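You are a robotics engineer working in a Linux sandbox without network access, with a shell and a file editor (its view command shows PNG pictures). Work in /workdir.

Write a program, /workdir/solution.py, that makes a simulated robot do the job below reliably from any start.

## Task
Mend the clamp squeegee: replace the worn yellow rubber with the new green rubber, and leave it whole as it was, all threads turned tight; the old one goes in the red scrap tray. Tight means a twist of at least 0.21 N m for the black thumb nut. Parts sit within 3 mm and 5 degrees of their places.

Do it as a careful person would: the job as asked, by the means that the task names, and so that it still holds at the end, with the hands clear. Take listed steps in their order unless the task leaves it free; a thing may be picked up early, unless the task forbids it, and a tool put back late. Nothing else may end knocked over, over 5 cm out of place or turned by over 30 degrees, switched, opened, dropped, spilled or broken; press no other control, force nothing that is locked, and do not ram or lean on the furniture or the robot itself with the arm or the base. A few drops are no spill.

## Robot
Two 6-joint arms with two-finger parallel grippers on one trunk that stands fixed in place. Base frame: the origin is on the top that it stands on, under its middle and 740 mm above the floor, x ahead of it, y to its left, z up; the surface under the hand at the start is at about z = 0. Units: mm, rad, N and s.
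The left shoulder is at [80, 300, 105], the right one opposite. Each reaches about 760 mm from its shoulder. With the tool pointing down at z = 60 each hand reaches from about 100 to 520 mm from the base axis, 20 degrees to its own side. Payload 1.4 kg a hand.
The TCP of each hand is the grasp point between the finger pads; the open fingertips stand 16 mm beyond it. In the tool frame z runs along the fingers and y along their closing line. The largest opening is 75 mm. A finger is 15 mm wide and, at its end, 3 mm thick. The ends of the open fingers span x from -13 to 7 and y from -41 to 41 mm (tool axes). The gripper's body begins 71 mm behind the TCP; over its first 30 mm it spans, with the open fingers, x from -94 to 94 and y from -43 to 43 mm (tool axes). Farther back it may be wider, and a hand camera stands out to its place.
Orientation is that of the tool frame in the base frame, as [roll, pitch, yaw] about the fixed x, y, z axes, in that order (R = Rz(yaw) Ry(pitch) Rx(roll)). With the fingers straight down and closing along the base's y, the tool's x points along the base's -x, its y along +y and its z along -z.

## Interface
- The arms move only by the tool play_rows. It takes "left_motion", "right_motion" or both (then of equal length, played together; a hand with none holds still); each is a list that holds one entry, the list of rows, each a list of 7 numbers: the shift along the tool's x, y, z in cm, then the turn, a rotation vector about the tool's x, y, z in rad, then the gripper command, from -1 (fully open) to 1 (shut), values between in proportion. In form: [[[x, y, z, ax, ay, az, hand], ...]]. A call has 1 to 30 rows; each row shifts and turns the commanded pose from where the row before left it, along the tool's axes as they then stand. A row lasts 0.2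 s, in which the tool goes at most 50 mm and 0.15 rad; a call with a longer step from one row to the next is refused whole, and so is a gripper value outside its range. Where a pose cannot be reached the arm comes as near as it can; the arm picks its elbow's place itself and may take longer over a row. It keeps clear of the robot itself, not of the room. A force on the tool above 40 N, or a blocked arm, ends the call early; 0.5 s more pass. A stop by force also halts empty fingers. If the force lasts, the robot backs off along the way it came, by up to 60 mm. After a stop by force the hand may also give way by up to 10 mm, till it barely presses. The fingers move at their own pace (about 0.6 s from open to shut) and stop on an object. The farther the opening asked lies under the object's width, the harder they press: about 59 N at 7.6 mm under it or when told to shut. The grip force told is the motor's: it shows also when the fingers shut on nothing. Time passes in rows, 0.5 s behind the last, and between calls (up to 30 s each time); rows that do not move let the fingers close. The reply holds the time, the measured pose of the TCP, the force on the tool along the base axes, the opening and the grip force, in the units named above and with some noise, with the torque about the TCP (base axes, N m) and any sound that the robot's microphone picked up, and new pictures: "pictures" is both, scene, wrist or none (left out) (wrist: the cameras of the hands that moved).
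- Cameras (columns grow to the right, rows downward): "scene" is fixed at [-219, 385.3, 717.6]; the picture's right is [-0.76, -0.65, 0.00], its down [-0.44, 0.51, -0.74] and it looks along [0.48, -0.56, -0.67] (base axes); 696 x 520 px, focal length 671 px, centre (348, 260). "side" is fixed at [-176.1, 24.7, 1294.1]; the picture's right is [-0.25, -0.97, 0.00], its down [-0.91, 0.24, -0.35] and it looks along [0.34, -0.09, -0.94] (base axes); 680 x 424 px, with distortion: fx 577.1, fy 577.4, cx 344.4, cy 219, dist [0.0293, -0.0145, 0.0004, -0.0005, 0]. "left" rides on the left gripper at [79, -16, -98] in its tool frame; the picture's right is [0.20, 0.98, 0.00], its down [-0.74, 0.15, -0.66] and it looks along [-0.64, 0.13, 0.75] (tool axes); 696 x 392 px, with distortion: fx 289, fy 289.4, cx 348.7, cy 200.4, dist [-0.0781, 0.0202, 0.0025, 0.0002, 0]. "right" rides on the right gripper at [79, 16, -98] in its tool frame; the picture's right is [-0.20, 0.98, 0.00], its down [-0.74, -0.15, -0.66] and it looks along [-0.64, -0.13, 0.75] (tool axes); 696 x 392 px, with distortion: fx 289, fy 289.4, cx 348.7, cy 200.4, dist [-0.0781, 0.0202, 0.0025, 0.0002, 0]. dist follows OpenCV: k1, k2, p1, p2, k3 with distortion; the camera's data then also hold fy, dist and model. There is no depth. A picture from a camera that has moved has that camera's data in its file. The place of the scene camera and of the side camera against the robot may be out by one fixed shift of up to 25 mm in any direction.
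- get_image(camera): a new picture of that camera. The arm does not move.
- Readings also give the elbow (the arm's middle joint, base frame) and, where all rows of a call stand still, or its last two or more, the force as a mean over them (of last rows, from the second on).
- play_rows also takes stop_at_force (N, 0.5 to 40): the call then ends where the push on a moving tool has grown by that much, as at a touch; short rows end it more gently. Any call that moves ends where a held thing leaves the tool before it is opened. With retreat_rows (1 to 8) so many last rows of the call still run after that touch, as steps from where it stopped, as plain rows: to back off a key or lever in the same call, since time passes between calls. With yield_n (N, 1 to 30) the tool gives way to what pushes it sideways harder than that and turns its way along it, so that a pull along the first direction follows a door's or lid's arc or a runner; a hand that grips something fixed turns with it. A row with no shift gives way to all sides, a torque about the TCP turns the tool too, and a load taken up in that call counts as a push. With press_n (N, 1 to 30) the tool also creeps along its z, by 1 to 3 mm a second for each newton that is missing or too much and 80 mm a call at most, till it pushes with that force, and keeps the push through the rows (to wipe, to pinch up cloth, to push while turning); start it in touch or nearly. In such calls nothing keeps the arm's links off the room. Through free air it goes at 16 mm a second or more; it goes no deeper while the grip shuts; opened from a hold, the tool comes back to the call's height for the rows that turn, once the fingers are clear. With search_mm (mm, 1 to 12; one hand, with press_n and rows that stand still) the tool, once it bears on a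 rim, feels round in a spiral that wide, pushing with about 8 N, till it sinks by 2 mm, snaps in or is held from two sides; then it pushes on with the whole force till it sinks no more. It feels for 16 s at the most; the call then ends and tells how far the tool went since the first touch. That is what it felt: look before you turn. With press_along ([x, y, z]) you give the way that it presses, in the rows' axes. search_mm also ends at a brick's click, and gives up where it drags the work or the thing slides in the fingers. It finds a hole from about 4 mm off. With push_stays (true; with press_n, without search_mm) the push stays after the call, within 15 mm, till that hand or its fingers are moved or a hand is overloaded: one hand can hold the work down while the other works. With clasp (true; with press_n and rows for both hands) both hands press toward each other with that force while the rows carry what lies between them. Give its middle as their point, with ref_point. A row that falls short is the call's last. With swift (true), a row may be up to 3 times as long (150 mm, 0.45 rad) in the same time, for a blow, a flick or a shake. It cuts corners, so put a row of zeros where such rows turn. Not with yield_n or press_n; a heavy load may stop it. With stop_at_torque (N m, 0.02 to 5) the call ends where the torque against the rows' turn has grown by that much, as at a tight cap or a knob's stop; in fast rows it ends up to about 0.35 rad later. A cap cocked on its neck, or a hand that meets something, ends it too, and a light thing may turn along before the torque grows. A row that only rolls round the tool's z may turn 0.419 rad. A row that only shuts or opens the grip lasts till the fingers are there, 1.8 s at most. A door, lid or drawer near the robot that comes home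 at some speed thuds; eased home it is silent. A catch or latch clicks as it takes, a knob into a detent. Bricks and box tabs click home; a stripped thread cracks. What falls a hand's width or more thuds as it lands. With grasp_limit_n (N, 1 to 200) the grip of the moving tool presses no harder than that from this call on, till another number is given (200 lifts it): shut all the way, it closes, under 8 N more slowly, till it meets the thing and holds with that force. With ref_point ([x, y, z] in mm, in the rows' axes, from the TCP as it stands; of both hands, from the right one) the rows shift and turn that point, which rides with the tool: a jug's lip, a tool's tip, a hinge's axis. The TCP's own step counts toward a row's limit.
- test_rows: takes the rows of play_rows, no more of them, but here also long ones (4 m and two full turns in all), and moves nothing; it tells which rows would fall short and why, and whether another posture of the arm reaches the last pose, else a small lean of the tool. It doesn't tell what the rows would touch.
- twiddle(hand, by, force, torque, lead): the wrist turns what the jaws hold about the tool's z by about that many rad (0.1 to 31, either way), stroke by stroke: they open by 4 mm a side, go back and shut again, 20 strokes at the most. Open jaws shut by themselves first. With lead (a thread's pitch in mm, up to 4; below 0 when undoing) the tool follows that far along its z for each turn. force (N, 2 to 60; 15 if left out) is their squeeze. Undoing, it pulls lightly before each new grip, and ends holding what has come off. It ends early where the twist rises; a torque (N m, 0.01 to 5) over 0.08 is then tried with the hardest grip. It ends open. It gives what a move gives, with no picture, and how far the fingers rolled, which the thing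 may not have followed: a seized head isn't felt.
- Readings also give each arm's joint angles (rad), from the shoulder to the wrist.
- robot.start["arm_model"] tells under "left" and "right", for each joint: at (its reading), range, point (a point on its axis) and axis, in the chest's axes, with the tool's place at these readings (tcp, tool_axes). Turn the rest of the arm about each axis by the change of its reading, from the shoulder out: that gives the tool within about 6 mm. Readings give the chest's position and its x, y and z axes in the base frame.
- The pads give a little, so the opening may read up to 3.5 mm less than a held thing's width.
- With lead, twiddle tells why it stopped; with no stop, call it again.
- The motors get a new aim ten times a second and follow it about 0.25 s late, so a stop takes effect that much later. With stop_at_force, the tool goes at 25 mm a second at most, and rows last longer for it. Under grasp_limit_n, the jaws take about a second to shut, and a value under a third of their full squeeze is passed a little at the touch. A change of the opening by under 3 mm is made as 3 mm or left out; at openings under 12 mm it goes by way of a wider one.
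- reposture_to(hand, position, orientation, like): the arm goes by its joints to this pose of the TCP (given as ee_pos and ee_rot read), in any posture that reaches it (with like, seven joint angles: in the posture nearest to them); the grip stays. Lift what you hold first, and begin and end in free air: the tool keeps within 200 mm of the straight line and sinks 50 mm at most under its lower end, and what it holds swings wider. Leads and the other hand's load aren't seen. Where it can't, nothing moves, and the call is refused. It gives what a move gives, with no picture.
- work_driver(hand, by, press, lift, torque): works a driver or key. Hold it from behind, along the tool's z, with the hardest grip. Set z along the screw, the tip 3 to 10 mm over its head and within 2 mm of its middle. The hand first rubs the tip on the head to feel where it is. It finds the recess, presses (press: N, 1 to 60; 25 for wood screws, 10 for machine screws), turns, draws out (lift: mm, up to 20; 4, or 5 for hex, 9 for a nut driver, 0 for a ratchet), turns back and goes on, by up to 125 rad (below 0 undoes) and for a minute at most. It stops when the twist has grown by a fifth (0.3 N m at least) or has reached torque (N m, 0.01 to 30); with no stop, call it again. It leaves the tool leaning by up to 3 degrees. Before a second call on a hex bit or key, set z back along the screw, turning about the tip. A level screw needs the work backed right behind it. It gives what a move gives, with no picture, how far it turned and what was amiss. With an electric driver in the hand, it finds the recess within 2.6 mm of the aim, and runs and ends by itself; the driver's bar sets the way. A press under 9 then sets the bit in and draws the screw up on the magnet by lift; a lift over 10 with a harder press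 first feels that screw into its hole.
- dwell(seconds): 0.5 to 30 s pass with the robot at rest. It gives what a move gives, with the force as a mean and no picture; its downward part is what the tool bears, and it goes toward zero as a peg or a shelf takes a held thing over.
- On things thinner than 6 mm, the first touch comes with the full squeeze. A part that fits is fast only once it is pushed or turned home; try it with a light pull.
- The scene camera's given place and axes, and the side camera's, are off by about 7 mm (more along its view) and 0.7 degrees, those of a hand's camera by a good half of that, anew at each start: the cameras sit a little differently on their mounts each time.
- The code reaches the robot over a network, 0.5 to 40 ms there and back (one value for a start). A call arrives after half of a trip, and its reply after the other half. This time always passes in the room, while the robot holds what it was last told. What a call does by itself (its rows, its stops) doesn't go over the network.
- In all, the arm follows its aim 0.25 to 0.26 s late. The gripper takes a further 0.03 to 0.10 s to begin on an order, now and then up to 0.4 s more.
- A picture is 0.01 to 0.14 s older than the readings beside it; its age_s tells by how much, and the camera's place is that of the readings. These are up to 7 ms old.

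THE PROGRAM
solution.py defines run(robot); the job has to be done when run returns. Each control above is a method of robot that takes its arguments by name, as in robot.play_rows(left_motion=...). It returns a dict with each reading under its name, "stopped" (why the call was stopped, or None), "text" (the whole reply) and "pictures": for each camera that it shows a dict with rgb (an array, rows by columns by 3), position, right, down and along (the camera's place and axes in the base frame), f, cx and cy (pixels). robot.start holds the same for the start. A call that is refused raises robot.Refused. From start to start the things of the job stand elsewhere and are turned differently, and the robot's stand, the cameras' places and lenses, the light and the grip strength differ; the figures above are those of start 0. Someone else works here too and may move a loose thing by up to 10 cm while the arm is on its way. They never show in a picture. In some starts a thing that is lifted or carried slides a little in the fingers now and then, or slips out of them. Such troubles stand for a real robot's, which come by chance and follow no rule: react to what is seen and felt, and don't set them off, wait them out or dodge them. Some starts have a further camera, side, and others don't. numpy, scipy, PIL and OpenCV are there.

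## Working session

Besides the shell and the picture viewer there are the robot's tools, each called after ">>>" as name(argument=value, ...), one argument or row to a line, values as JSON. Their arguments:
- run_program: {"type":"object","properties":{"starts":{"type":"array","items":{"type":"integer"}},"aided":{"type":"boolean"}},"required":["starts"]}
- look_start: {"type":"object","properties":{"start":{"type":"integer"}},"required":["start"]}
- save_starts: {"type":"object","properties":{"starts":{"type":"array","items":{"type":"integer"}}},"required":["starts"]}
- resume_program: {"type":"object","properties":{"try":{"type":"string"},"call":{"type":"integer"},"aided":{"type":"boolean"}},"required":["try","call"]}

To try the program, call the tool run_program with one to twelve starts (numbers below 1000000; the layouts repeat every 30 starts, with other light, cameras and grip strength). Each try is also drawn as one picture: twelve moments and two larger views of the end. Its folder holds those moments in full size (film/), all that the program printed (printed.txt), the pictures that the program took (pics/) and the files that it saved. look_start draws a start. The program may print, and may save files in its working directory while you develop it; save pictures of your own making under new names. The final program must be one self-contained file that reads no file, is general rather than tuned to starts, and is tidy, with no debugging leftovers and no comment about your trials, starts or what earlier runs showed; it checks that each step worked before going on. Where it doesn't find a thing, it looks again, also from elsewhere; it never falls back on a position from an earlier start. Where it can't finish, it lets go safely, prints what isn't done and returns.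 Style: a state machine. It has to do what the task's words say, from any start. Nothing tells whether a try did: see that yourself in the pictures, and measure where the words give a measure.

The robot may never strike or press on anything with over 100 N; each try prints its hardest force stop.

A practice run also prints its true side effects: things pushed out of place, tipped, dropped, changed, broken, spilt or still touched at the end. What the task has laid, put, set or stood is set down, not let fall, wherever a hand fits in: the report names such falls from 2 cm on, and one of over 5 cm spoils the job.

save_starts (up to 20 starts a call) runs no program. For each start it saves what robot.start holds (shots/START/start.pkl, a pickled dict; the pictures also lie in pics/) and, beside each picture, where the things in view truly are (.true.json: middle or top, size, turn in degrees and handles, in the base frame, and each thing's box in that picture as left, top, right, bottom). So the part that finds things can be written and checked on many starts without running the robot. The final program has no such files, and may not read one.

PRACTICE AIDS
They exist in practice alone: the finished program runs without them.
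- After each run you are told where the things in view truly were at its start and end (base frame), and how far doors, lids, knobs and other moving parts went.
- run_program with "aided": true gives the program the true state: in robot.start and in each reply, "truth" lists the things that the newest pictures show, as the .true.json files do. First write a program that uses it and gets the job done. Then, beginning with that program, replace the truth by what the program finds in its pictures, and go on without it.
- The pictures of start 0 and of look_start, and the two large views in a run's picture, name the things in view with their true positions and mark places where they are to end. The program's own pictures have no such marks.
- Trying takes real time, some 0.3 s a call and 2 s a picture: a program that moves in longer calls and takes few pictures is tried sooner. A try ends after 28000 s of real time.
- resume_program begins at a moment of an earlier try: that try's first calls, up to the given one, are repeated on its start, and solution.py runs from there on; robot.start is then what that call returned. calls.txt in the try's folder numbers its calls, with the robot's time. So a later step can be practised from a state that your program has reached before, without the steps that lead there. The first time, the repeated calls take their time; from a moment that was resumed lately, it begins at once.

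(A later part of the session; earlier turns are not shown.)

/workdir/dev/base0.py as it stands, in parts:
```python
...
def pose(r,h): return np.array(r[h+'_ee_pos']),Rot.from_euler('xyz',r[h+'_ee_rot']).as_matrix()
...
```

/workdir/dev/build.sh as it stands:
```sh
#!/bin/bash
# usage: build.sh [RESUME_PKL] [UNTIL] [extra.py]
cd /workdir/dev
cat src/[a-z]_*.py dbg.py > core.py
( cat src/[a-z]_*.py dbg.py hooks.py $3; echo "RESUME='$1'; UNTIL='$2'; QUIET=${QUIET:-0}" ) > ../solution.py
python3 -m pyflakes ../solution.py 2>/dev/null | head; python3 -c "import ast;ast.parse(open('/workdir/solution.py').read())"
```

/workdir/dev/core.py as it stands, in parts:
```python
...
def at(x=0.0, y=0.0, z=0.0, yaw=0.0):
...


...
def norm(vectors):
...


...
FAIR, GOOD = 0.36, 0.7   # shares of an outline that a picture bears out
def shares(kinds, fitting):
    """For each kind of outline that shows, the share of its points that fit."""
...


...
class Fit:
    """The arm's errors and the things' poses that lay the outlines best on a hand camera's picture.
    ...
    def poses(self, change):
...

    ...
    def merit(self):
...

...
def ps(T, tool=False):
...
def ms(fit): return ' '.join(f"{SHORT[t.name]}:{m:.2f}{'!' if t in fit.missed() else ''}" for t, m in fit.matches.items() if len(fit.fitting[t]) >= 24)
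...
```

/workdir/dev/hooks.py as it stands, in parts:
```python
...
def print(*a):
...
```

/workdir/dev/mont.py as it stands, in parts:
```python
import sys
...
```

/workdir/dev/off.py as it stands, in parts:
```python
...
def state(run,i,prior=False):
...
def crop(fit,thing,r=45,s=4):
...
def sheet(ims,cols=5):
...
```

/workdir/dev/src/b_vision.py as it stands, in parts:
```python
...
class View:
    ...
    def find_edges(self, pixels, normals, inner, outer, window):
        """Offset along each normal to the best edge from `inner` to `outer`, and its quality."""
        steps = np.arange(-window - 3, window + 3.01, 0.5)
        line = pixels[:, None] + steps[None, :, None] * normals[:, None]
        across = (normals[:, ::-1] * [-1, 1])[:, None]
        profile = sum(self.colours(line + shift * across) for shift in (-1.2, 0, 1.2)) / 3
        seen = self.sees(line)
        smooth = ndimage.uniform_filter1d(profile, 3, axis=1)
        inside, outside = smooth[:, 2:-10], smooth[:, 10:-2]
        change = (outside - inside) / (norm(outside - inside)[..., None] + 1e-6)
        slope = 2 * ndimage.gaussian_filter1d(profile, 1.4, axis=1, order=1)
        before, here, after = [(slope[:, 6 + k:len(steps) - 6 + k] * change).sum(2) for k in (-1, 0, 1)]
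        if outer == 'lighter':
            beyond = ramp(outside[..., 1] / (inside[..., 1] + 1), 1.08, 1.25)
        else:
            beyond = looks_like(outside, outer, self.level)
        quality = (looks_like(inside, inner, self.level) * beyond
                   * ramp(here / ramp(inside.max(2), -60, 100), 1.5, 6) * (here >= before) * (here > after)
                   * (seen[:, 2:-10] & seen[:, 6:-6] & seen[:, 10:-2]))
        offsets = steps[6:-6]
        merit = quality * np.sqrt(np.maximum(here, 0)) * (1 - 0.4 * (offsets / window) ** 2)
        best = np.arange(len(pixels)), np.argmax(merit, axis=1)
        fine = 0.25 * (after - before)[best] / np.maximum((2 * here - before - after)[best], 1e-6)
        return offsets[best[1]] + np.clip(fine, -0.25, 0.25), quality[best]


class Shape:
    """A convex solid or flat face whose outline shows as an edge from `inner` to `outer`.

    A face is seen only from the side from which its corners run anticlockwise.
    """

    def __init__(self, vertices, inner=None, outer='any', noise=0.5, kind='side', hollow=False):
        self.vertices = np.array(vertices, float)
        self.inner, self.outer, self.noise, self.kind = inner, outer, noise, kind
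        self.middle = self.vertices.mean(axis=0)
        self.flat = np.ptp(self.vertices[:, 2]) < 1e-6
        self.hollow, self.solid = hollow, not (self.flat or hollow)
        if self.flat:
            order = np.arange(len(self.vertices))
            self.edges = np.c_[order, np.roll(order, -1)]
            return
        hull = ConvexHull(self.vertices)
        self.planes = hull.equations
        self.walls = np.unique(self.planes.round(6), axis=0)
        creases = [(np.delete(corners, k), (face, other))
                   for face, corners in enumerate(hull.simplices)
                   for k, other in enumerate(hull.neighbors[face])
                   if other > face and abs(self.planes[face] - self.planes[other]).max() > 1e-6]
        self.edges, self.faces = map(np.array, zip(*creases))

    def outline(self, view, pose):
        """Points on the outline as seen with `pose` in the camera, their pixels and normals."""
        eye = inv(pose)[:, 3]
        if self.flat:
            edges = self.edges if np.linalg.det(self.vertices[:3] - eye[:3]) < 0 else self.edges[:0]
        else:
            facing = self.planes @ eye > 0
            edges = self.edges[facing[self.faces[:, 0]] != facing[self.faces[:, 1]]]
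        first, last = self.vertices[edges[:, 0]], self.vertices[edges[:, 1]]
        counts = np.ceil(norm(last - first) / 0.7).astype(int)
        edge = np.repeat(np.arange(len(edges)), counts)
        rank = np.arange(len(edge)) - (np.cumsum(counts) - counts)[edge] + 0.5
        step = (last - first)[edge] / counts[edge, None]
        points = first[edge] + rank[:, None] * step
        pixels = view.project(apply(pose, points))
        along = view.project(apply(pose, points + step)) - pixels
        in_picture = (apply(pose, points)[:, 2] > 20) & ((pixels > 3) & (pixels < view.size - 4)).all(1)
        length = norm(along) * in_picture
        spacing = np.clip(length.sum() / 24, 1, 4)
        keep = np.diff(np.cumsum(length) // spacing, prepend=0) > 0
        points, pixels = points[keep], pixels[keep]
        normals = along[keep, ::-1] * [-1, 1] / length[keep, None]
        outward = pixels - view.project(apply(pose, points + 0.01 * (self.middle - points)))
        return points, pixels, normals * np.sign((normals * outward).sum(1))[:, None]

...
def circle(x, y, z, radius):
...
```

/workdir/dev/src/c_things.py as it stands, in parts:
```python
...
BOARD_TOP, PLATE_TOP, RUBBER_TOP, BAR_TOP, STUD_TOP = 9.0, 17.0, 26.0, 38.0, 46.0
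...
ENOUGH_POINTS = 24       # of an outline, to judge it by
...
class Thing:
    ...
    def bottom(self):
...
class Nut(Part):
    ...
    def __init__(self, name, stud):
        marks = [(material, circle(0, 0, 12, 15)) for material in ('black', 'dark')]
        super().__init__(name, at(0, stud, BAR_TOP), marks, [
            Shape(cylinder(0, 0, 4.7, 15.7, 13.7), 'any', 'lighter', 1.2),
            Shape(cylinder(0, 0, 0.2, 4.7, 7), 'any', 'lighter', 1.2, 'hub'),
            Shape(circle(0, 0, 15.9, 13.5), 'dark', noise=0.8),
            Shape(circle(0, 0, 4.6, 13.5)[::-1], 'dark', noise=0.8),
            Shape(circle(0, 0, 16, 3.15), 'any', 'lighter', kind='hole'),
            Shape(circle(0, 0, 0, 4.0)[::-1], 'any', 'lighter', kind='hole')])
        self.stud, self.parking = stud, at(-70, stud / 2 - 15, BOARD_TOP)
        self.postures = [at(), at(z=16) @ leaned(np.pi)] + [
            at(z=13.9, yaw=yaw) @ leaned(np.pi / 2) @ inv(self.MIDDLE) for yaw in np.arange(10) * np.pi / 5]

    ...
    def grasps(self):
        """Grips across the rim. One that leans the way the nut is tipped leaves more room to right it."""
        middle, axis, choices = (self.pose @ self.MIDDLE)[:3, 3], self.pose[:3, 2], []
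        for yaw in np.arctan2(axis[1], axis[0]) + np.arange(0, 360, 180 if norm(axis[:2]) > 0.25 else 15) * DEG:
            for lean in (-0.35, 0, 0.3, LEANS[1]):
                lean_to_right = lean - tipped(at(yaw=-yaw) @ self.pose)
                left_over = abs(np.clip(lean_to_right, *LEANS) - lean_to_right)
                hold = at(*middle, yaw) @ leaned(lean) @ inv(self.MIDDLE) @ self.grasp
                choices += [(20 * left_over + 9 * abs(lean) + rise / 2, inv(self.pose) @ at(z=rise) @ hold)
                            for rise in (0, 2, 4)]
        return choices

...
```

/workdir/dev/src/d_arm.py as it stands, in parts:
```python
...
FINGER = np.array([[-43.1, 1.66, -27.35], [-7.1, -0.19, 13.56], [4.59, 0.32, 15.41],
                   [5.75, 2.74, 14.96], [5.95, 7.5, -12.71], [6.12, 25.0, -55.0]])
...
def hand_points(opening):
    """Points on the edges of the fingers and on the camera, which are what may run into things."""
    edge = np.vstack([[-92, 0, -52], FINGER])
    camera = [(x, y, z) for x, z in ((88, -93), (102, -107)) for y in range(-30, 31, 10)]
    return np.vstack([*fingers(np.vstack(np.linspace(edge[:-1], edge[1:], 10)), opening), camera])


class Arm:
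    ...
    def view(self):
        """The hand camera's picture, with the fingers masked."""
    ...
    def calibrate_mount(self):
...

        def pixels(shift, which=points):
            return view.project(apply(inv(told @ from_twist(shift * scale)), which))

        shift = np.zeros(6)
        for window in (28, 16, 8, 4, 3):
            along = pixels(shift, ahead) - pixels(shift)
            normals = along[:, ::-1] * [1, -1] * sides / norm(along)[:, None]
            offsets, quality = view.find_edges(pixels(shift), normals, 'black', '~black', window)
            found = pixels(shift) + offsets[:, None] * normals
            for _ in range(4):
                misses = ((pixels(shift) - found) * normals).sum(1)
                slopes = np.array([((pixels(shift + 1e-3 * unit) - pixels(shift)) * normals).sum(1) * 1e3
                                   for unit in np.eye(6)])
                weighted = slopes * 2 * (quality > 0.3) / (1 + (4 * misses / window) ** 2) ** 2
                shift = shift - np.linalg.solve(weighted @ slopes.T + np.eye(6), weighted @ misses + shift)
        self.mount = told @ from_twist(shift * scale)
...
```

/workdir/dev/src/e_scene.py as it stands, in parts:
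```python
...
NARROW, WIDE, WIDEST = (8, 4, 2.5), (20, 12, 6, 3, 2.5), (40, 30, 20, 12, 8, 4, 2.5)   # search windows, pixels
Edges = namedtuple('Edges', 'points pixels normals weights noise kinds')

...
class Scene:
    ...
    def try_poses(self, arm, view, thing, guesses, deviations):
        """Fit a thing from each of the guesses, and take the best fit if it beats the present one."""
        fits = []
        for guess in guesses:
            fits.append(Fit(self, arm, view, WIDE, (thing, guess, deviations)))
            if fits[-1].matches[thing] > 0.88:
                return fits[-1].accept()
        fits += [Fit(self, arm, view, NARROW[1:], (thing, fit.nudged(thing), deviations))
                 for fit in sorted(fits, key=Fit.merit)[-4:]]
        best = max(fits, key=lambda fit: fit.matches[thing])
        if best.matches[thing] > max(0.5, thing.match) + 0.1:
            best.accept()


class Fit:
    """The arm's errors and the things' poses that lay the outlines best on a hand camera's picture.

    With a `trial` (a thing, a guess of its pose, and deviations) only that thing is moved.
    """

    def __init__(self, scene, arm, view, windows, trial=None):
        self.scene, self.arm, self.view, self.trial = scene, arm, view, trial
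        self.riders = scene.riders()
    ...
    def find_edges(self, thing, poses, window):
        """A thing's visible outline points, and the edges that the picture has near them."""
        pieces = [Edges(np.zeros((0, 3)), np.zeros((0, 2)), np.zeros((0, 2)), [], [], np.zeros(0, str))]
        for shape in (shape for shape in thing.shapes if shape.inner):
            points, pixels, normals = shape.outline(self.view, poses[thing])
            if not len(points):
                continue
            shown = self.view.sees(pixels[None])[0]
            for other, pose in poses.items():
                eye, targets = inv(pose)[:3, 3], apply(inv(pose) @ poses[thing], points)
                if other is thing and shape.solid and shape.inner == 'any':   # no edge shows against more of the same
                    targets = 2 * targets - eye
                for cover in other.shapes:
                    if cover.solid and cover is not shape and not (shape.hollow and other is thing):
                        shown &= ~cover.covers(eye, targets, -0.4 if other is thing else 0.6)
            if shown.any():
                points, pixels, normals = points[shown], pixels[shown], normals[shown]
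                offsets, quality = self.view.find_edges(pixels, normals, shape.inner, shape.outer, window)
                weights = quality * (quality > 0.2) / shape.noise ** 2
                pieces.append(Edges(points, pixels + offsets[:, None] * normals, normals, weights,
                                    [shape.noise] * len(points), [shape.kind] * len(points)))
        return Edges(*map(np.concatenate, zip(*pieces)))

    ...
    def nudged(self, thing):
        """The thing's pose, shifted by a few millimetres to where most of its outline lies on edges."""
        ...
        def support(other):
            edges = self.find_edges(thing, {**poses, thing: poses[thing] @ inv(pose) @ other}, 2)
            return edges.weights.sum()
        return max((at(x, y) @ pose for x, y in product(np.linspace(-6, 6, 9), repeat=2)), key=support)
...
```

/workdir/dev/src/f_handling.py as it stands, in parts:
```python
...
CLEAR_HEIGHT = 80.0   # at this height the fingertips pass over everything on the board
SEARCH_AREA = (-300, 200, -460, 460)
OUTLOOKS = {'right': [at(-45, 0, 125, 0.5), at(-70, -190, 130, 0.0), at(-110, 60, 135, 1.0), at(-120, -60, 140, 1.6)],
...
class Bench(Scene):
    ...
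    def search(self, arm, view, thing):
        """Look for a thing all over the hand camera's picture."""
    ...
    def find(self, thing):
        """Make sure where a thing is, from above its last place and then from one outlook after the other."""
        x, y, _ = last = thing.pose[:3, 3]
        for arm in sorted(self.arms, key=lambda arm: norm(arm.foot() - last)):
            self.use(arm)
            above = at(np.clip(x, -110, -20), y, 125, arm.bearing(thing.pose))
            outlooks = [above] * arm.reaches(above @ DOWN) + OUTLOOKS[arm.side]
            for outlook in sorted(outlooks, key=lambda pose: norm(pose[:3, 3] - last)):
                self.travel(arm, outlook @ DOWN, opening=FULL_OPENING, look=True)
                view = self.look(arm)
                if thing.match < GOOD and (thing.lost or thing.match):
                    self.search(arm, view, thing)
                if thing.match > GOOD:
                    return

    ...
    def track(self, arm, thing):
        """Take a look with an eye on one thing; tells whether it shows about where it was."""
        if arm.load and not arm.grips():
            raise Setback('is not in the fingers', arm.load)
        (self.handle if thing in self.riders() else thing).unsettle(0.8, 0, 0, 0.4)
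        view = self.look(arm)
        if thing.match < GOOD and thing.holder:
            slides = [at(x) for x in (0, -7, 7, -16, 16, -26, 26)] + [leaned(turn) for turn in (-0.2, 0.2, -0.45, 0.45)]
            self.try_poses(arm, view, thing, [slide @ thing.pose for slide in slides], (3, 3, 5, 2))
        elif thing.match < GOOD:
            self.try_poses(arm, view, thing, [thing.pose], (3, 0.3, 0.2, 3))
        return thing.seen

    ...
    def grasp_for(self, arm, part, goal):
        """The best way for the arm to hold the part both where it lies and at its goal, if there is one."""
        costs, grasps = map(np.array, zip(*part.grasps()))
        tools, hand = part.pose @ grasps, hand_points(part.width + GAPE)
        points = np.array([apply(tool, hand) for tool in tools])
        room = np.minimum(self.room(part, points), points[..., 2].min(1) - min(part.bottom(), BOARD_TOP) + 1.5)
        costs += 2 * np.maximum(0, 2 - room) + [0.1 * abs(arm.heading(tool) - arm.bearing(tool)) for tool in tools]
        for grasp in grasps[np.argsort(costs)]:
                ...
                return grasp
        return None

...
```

View /workdir/tmp/m.png

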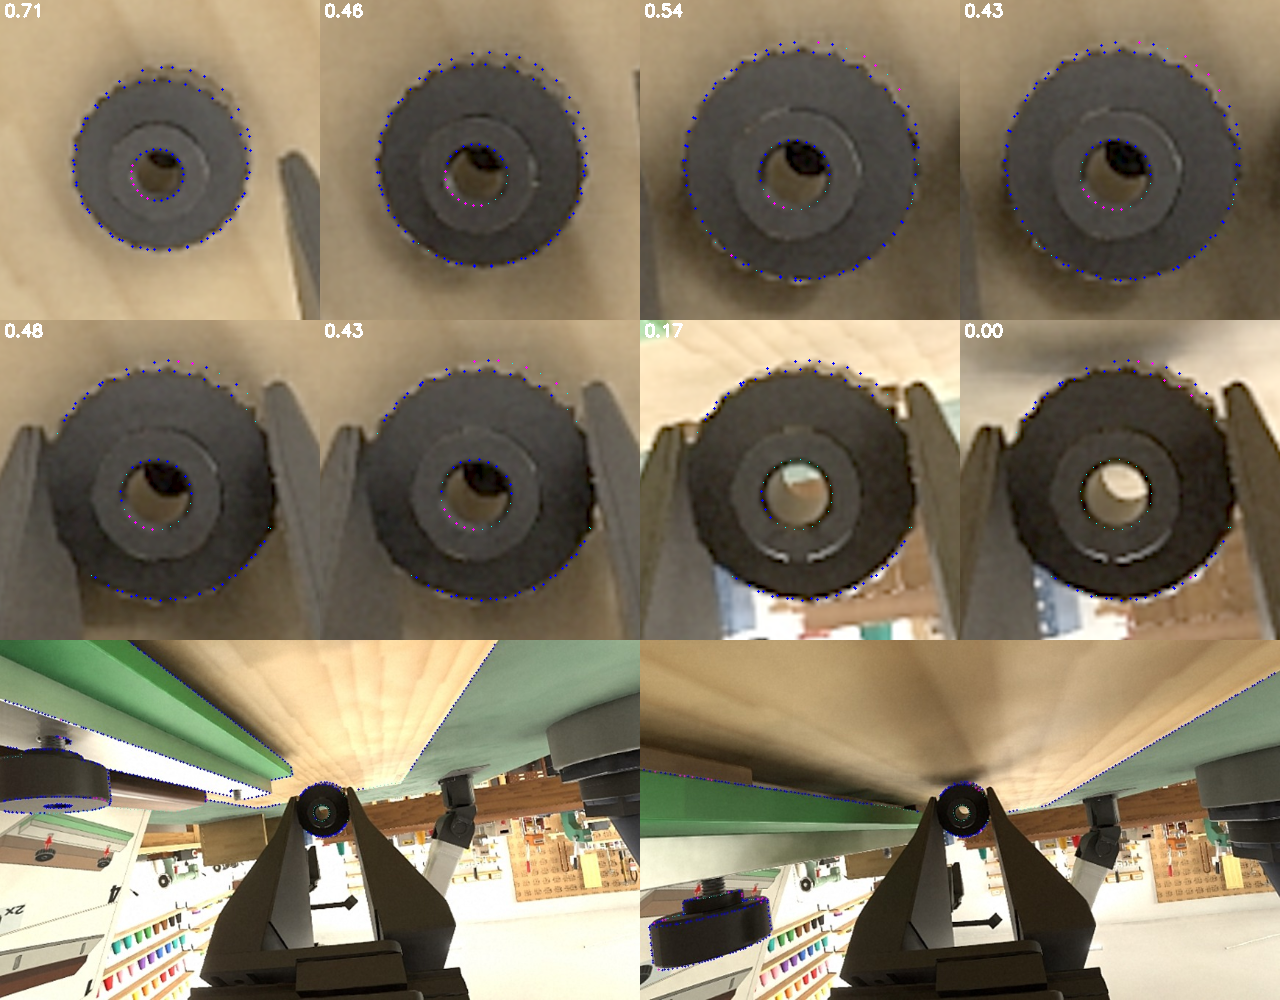

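```bash
cd /workdir/dev && python3 - <<'E'
p='src/b_vision.py'; s=open(p).read()
s=s.replace("""    A face is seen only from the side from which its corners run anticlockwise.
""","""    A face shows only on the side from which its corners run anticlockwise; a hole not from a low angle.
""")
s=s.replace("""            self.edges = np.c_[order, np.roll(order, -1)]
            return
""","""            self.edges = np.c_[order, np.roll(order, -1)]
            self.up = np.sign(np.linalg.det(np.diff(self.vertices[:3, :2], axis=0)))
            return
""")
s=s.replace("""            edges = self.edges if np.linalg.det(self.vertices[:3] - eye[:3]) < 0 else self.edges[:0]
""","""            sight = eye[:3] - self.middle
            edges = self.edges if self.up * sight[2] > 0.35 * norm(sight) * (self.kind == 'hole') else self.edges[:0]
""")
open(p,'w').write(s)
p='src/c_things.py'; s=open(p).read()
s=s.replace("Shape(circle(0, 0, 0, 4.0)[::-1], 'any', 'lighter', kind='hole')","Shape(circle(0, 0, 0, 4.0)[::-1], 'any', 'dark', 0.8, 'hole')")
open(p,'w').write(s)
p='src/d_arm.py'; s=open(p).read()
s=s.replace("edge = np.vstack([[-92, 0, -52], FINGER])","edge = np.vstack([[-92, 0, -52], FINGER[0], [-11, 0, 16], [6, 0, 16], FINGER[3:]])")
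open(p,'w').write(s)
p='src/f_handling.py'; s=open(p).read()
s=s.replace("min(part.bottom(), BOARD_TOP) + 1.5)","min(part.bottom(), BOARD_TOP))")
open(p,'w').write(s)
p='src/c_things.py'; s=open(p).read()
s=s.replace("for rise in (0, 2, 4)]","for rise in (0, 2, 4, 6)]")
open(p,'w').write(s)
E
./build.sh; cat > t_s.py <<'E'
from off import *
ims=[];r='017_start4'
for i in (53,54,55,59,60,62,63,64):
    J,A,v=state(r,i); nut=J.nuts[1]
    f=Fit(J,A,v,(2.5,),(nut,nut.pose,(.2,.1,.1,3)));print(i,ms(f))
for i in (11,53,65,66,67,69,71,72):
    J,A,v=state(r,i); nut=J.nuts[1]; nut.lost=True; nut.match=0; nut.pose=at(-70,45,9)
    t=time.time(); J.search(A,v,nut); t=time.time()-t
    g=J.grasp_for(A,nut,at())
    print(r,i,ps(nut.pose),'%.2f'%nut.match,'%.1fs'%t, ps(nut.pose@g,1))
E
python3 t_s.py
```

```text
53 n1:1.00
54 n1:0.96
55 n1:0.96
59 n1:0.87
60 n1:0.87
62 n1:0.94
63 n1:1.00
64 n1:0.90
017_start4 11 (-88.8 99.0 8.6 | -0.0 0.0 1.4) 0.74 11.4s (-91.4 96.6 27.1 | -0.0 0.0 42.5)
017_start4 53 (-84.7 106.6 25.8 | upside 180) 1.00 0.3s (-83.4 107.3 30.5 | 0.0 32.1 29.2)
017_start4 65 (-69.6 16.5 22.8 | 0.0 90.2 -93.4) 0.67 9.8s (-70.3 4.8 31.7 | -0.0 32.1 -93.4)
017_start4 66 (-71.0 -1.0 23.0 | 0.0 90.0 85.7) 0.89 1.3s (-70.1 10.6 31.9 | 0.0 32.1 85.7)
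017_start4 67 (-71.0 -0.8 23.0 | 0.0 90.0 85.4) 0.89 1.3s (-70.1 10.8 31.9 | -0.0 32.1 85.4)
017_start4 69 (-70.5 -0.9 23.1 | 0.0 90.2 87.2) 0.89 9.4s (-70.0 10.7 32.0 | 0.0 32.1 87.2)
017_start4 71 (-70.8 -0.7 23.1 | -0.0 90.0 86.4) 0.88 0.5s (-70.1 10.9 32.0 | -0.0 32.1 86.4)
017_start4 72 (-70.6 -0.5 23.0 | -0.0 90.0 87.5) 0.94 0.5s (-70.1 11.1 31.9 | 0.0 32.1 87.5)
```

```bash
cd /workdir/dev && cat > t_s.py <<'E'
from off import *
import core
ims=[];r='017_start4'
F=core.Fit; ALL=[]
class G(F):
    def __init__(s,*a): super().__init__(*a); s.w=a[3]; ALL.append(s)
    def accept(s): pass
core.Fit=G
for i in (11,65):
    J,A,v=state(r,i); nut=J.nuts[1]; nut.lost=True; nut.match=0; nut.pose=at(-70,45,9); ALL.clear()
    J.search(A,v,nut)
    print(len(ALL),[tuple(np.round(f.trial[1][:3,3])) for f in ALL[1:-4:12]])
    for f in sorted(ALL[:-4],key=F.merit)[-4:]+ALL[-4:]+ALL[1:3]:
        e=f.edges[nut]
        print(i,f.w[0],ps(f.poses(f.change)[nut]),ms(f),'m%.0f s%.0f'%(f.merit(),f.strain),{str(k):(round(float(x),2),int((e.kinds==k).sum())) for k,x in shares(e.kinds,f.fitting[nut]).items()})
        ims.append(np.uint8(255*(crop(f,nut,35,4)/255)**.6))
sheet(ims,5)
E
python3 t_s.py
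```

```text
125 [(np.float64(-87.0), np.float64(101.0), np.float64(9.0)), (np.float64(171.0), np.float64(-283.0), np.float64(0.0)), (np.float64(-99.0), np.float64(293.0), np.float64(9.0)), (np.float64(-63.0), np.float64(-166.0), np.float64(21.0)), (np.float64(63.0), np.float64(-166.0), np.float64(21.0)), (np.float64(186.0), np.float64(-226.0), np.float64(0.0)), (np.float64(183.0), np.float64(-154.0), np.float64(0.0)), (np.float64(-99.0), np.float64(86.0), np.float64(9.0)), (np.float64(-72.0), np.float64(-142.0), np.float64(9.0)), (np.float64(30.0), np.float64(-142.0), np.float64(9.0))]
11 20 (-95.9 95.2 22.9 | 0.0 90.0 39.7) n1:0.46 m49 s0 {'hole': (0.46, 24), 'side': (0.7, 46)}
11 20 (-84.3 91.3 22.9 | 0.0 90.0 104.3) n1:0.48 m51 s0 {'hub': (1.0, 9), 'hole': (0.48, 23), 'side': (0.72, 43)}
11 20 (-88.8 99.0 8.6 | -0.0 0.0 1.4) n1:0.74 m59 s0 {'hole': (0.74, 23), 'side': (0.74, 57)}
11 20 (-90.2 91.5 23.0 | 0.0 90.1 72.2) n1:0.39 m59 s0 {'hole': (0.39, 23), 'side': (0.81, 53)}
11 4 (-93.4 97.7 23.0 | 0.0 90.0 37.6) n1:0.62 m48 s0 {'hole': (0.62, 24), 'side': (0.69, 48)}
11 4 (-84.4 92.5 22.9 | -0.0 90.0 104.3) n1:0.33 m45 s0 {'hub': (0.33, 9), 'hole': (0.33, 24), 'side': (0.79, 43)}
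11 4 (-88.7 99.2 8.4 | -0.1 0.0 1.6) n1:0.54 m53 s0 {'hole': (0.54, 24), 'side': (0.7, 57)}
11 4 (-87.1 97.4 22.9 | -0.0 90.0 71.2) n1:0.66 m46 s0 {'hole': (0.7, 23), 'side': (0.58, 52)}
11 20 (-88.8 99.0 8.6 | -0.0 0.0 1.4) n1:0.74 m59 s0 {'hole': (0.74, 23), 'side': (0.74, 57)}
11 20 (-86.4 104.1 25.3 | upside 180) n1:0.62 m44 s0 {'hole': (0.62, 24), 'side': (0.52, 56)}
113 [(np.float64(-69.0), np.float64(8.0), np.float64(9.0)), (np.float64(33.0), np.float64(-55.0), np.float64(17.0)), (np.float64(15.0), np.float64(278.0), np.float64(9.0)), (np.float64(-45.0), np.float64(281.0), np.float64(9.0)), (np.float64(-12.0), np.float64(278.0), np.float64(9.0)), (np.float64(-75.0), np.float64(-7.0), np.float64(9.0)), (np.float64(-258.0), np.float64(89.0), np.float64(0.0)), (np.float64(-6.0), np.float64(215.0), np.float64(9.0)), (np.float64(-48.0), np.float64(215.0), np.float64(9.0))]
65 20 (-68.6 12.8 25.3 | upside 180) n1:0.57 m61 s1 {'hole': (0.57, 23), 'side': (0.74, 66)}
65 20 (-68.5 20.5 22.9 | -0.0 90.1 -98.5) n1:0.54 m64 s1 {'hole': (0.54, 24), 'side': (0.77, 60)}
65 20 (-70.9 -0.6 23.3 | 0.0 90.1 86.6) n1:0.57 m70 s1 {'hub': (1.0, 8), 'hole': (0.57, 23), 'side': (0.96, 52)}
65 20 (-70.5 -0.6 23.3 | -0.0 90.1 88.8) n1:0.58 m71 s2 {'hub': (1.0, 8), 'hole': (0.58, 24), 'side': (0.96, 53)}
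65 4 (-68.5 13.1 25.3 | upside 180) n1:0.58 m63 s0 {'hole': (0.58, 24), 'side': (0.74, 66)}
65 4 (-69.6 16.5 22.8 | 0.0 90.2 -93.4) n1:0.67 m53 s0 {'hub': (0.0, 8), 'hole': (1.0, 24), 'side': (0.48, 61)}
65 4 (-70.8 -0.7 23.5 | 0.0 90.2 87.5) n1:0.61 m71 s0 {'hub': (1.0, 8), 'hole': (0.61, 23), 'side': (0.96, 51)}
65 4 (-70.7 -0.7 23.5 | -0.0 90.2 87.6) n1:0.62 m73 s0 {'hub': (1.0, 8), 'hole': (0.62, 24), 'side': (0.96, 52)}
65 20 (-69.8 8.0 8.9 | -0.0 0.0 0.3) n1:0.38 m44 s0 {'hole': (0.38, 24), 'side': (0.5, 70)}
65 20 (-68.6 12.8 25.3 | upside 180) n1:0.57 m61 s1 {'hole': (0.57, 23), 'side': (0.74, 66)}
```

View /workdir/tmp/m.png

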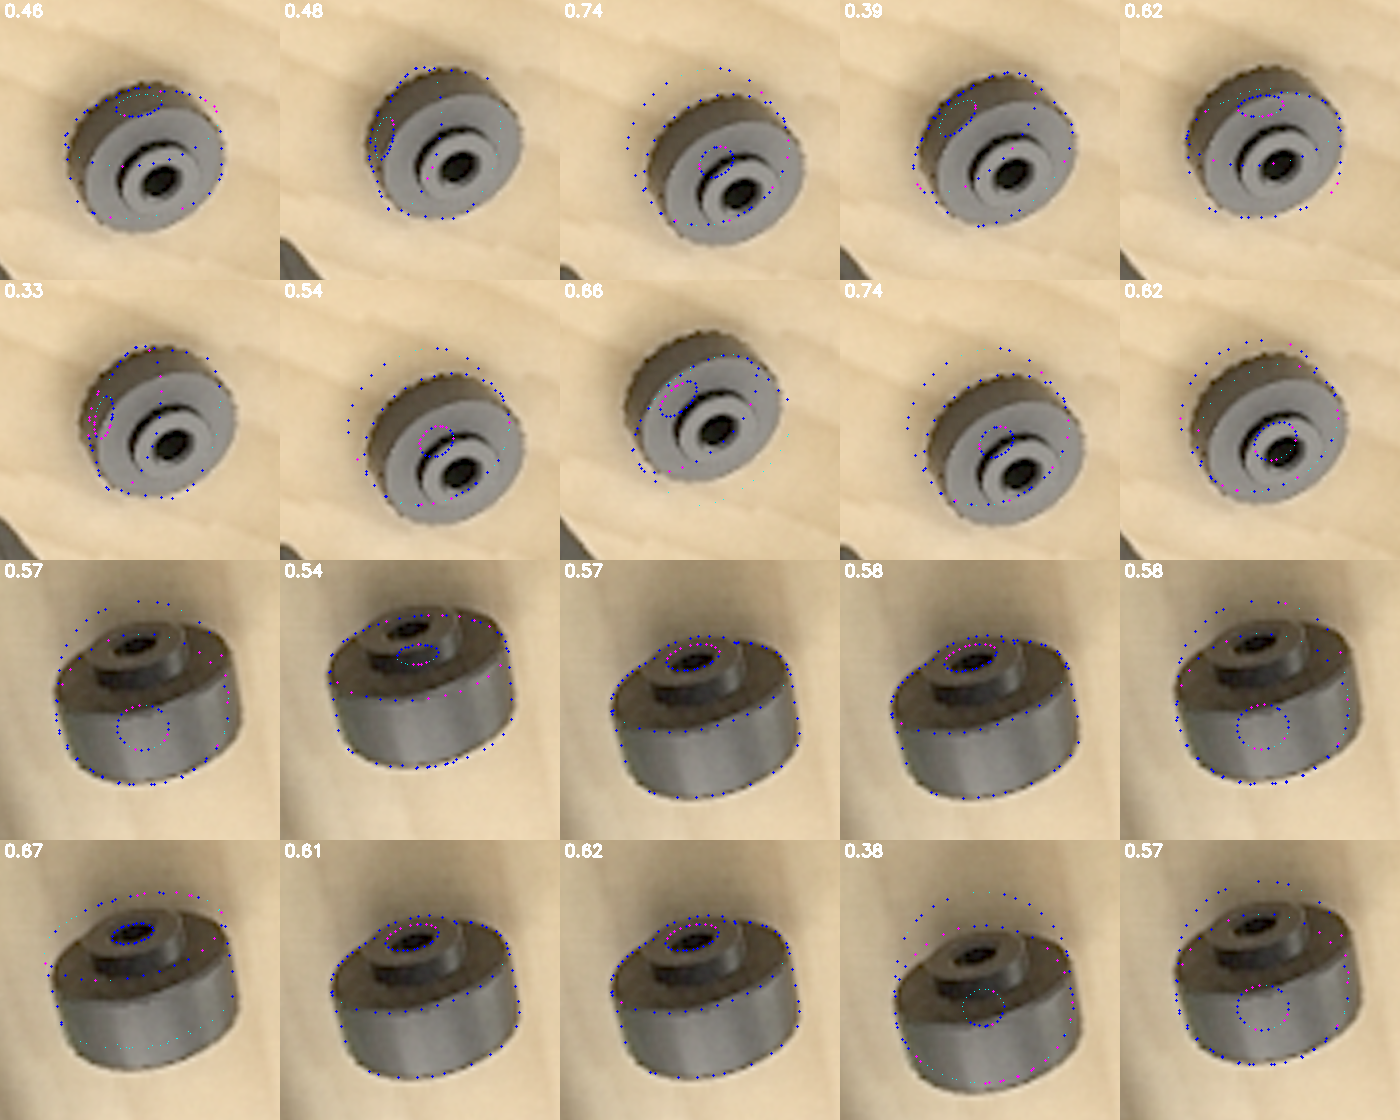

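```bash
cd /workdir/dev && python3 - <<'E'
p='src/b_vision.py'; s=open(p).read()
s=s.replace('''from `inner` to `outer`, and its quality."""''','''from `inner` to `outer`, its quality and its contrast."""''')
s=s.replace("""        merit = quality * np.sqrt(np.maximum(here, 0)) * (1 - 0.4 * (offsets / window) ** 2)
        best = np.arange(len(pixels)), np.argmax(merit, axis=1)
""","""        contrast = quality * np.sqrt(np.maximum(here, 0))
        best = np.arange(len(pixels)), np.argmax(contrast * (1 - 0.4 * (offsets / window) ** 2), axis=1)
""")
s=s.replace("np.clip(fine, -0.25, 0.25), quality[best]\n","np.clip(fine, -0.25, 0.25), quality[best], contrast[best]\n")
open(p,'w').write(s)
p='src/d_arm.py'; s=open(p).read()
s=s.replace("offsets, quality = view.find_edges","offsets, quality, _ = view.find_edges")
open(p,'w').write(s)
p='src/e_scene.py'; s=open(p).read()
s=s.replace("'points pixels normals weights noise kinds'","'points pixels normals weights contrast noise kinds'")
s=s.replace("np.zeros((0, 2)), [], [], np.zeros(0, str))","np.zeros((0, 2)), [], [], [], np.zeros(0, str))")
s=s.replace("offsets, quality = self.view.find_edges","offsets, quality, contrast = self.view.find_edges")
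s=s.replace("normals, normals, weights,\n","normals, normals, weights, contrast,\n")
s=s.replace("return edges.weights.sum()","return edges.contrast.sum()")
a=s.index("        fits = []\n        for guess in guesses:"); b=s.index("class Fit:")
s=s[:a]+'''        def clearness(fit):
            return fit.edges[thing].contrast @ fit.fitting[thing] / (len(fit.fitting[thing]) + ENOUGH_POINTS)

        fits = []
        for guess in guesses:
            fits.append(Fit(self, arm, view, WIDE, (thing, guess, deviations)))
            if fits[-1].matches[thing] > 0.9:
                return fits[-1].accept()
        fits += [Fit(self, arm, view, NARROW[1:], (thing, fit.nudged(thing), deviations))
                 for fit in sorted(fits, key=clearness)[-6:]]
        best = max(fits, key=lambda fit: clearness(fit) * (1 + fit.matches[thing]))
        if best.matches[thing] > max(0.5, thing.match + 0.1):
            best.accept()


'''+s[b:]
open(p,'w').write(s)
p='src/c_things.py'; s=open(p).read()
s=s.replace("for material in ('black', 'dark')]","for material in ('~wood', 'black')]")
open(p,'w').write(s)
E
./build.sh; cat > t_s.py <<'E'
from off import *
for r,idx in (('017_start4',(11,53,65,66,67,69,71,72)),('013_start4',(47,48,50,52,57,64)),('013_start2',(38,54,56,60,71)),('013_start1',(120,130))):
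  for i in idx:
    J,A,v=state(r,i); nut=J.nuts[1]; nut.lost=True; nut.match=0; nut.pose=at(-70,-145,9)
    t=time.time(); J.search(A,v,nut); t=time.time()-t
    f=Fit(J,A,v,(2.5,),(nut,nut.pose,(.2,.1,.1,3)))
    print(r,i,ps(nut.pose),'%.2f'%nut.match,'%.1fs'%t, 'c%.1f'%(f.edges[nut].contrast @ f.fitting[nut] / (len(f.fitting[nut]) + 24)))
E
python3 t_s.py
```

```text
017_start4 11 (-84.7 107.4 25.3 | upside 180) 1.00 0.6s c5.7
017_start4 53 (-84.7 106.6 25.8 | upside 180) 1.00 0.5s c4.8
017_start4 65 (-70.7 -0.7 23.5 | -0.0 90.2 87.6) 0.62 13.4s c4.4
017_start4 66 (-70.6 -0.7 23.1 | 0.0 90.0 88.0) 0.93 14.8s c3.9
017_start4 67 (-70.8 -0.7 23.3 | -0.0 90.1 88.3) 0.93 7.2s c3.8
017_start4 69 (-70.3 -1.1 22.7 | 0.0 90.0 88.3) 0.91 13.4s c3.7
017_start4 71 (-70.7 -0.7 23.1 | 0.0 90.0 86.8) 0.93 0.5s c3.5
017_start4 72 (-70.6 -0.5 23.0 | -0.0 90.0 87.5) 0.94 0.5s c3.7
013_start4 47 (-85.0 106.5 25.2 | upside 180) 1.00 0.3s c5.7
013_start4 48 (199.8 -281.3 13.7 | 0.0 90.0 -78.9) 0.54 15.1s c2.8
013_start4 50 (-70.0 -145.0 9.0 | 0.0 0.0 0.0) 0.00 14.5s c0.0
013_start4 52 (-85.0 106.5 25.2 | upside 180) 1.00 0.3s c5.5
013_start4 57 (-85.0 106.7 25.2 | upside 180) 1.00 0.3s c5.6
013_start4 64 (-70.0 -145.0 9.0 | 0.0 0.0 0.0) 0.00 11.9s c0.0
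013_start2 38 (-99.9 53.3 8.9 | -0.2 -0.0 2.7) 1.00 0.5s c4.7
013_start2 54 (-98.6 49.9 9.2 | -0.1 0.0 -0.7) 1.00 0.2s c4.3
013_start2 56 (-98.9 52.2 9.0 | -0.1 0.0 1.6) 1.00 0.2s c4.6
013_start2 60 (-98.9 52.2 9.1 | -0.0 0.0 0.9) 1.00 0.3s c4.4
013_start2 71 (-98.9 52.3 9.1 | -0.1 0.0 0.8) 1.00 0.2s c4.7
013_start1 120 (-0.0 58.9 39.9 | -0.1 0.1 -5.6) 1.00 10.4s c5.0
013_start1 130 (-2.2 57.9 42.9 | -0.1 0.1 8.7) 1.00 10.2s c4.9
```

```bash
cd /workdir/dev && python3 - <<'E'
p='src/e_scene.py'; s=open(p).read()
s=s.replace("max(0.5, thing.match + 0.1)","max(0.6, thing.match + 0.1)")
open(p,'w').write(s)
p='src/f_handling.py'; s=open(p).read()
s=s.replace("SEARCH_AREA = (-300, 200, -460, 460)","SEARCH_AREA = (-300, 140, -460, 460)")
s=s.replace("                if thing.match < GOOD and (thing.lost or thing.match):\n","                if thing.match < GOOD:\n")
open(p,'w').write(s)
E
./build.sh
```

```text
(no output)
```

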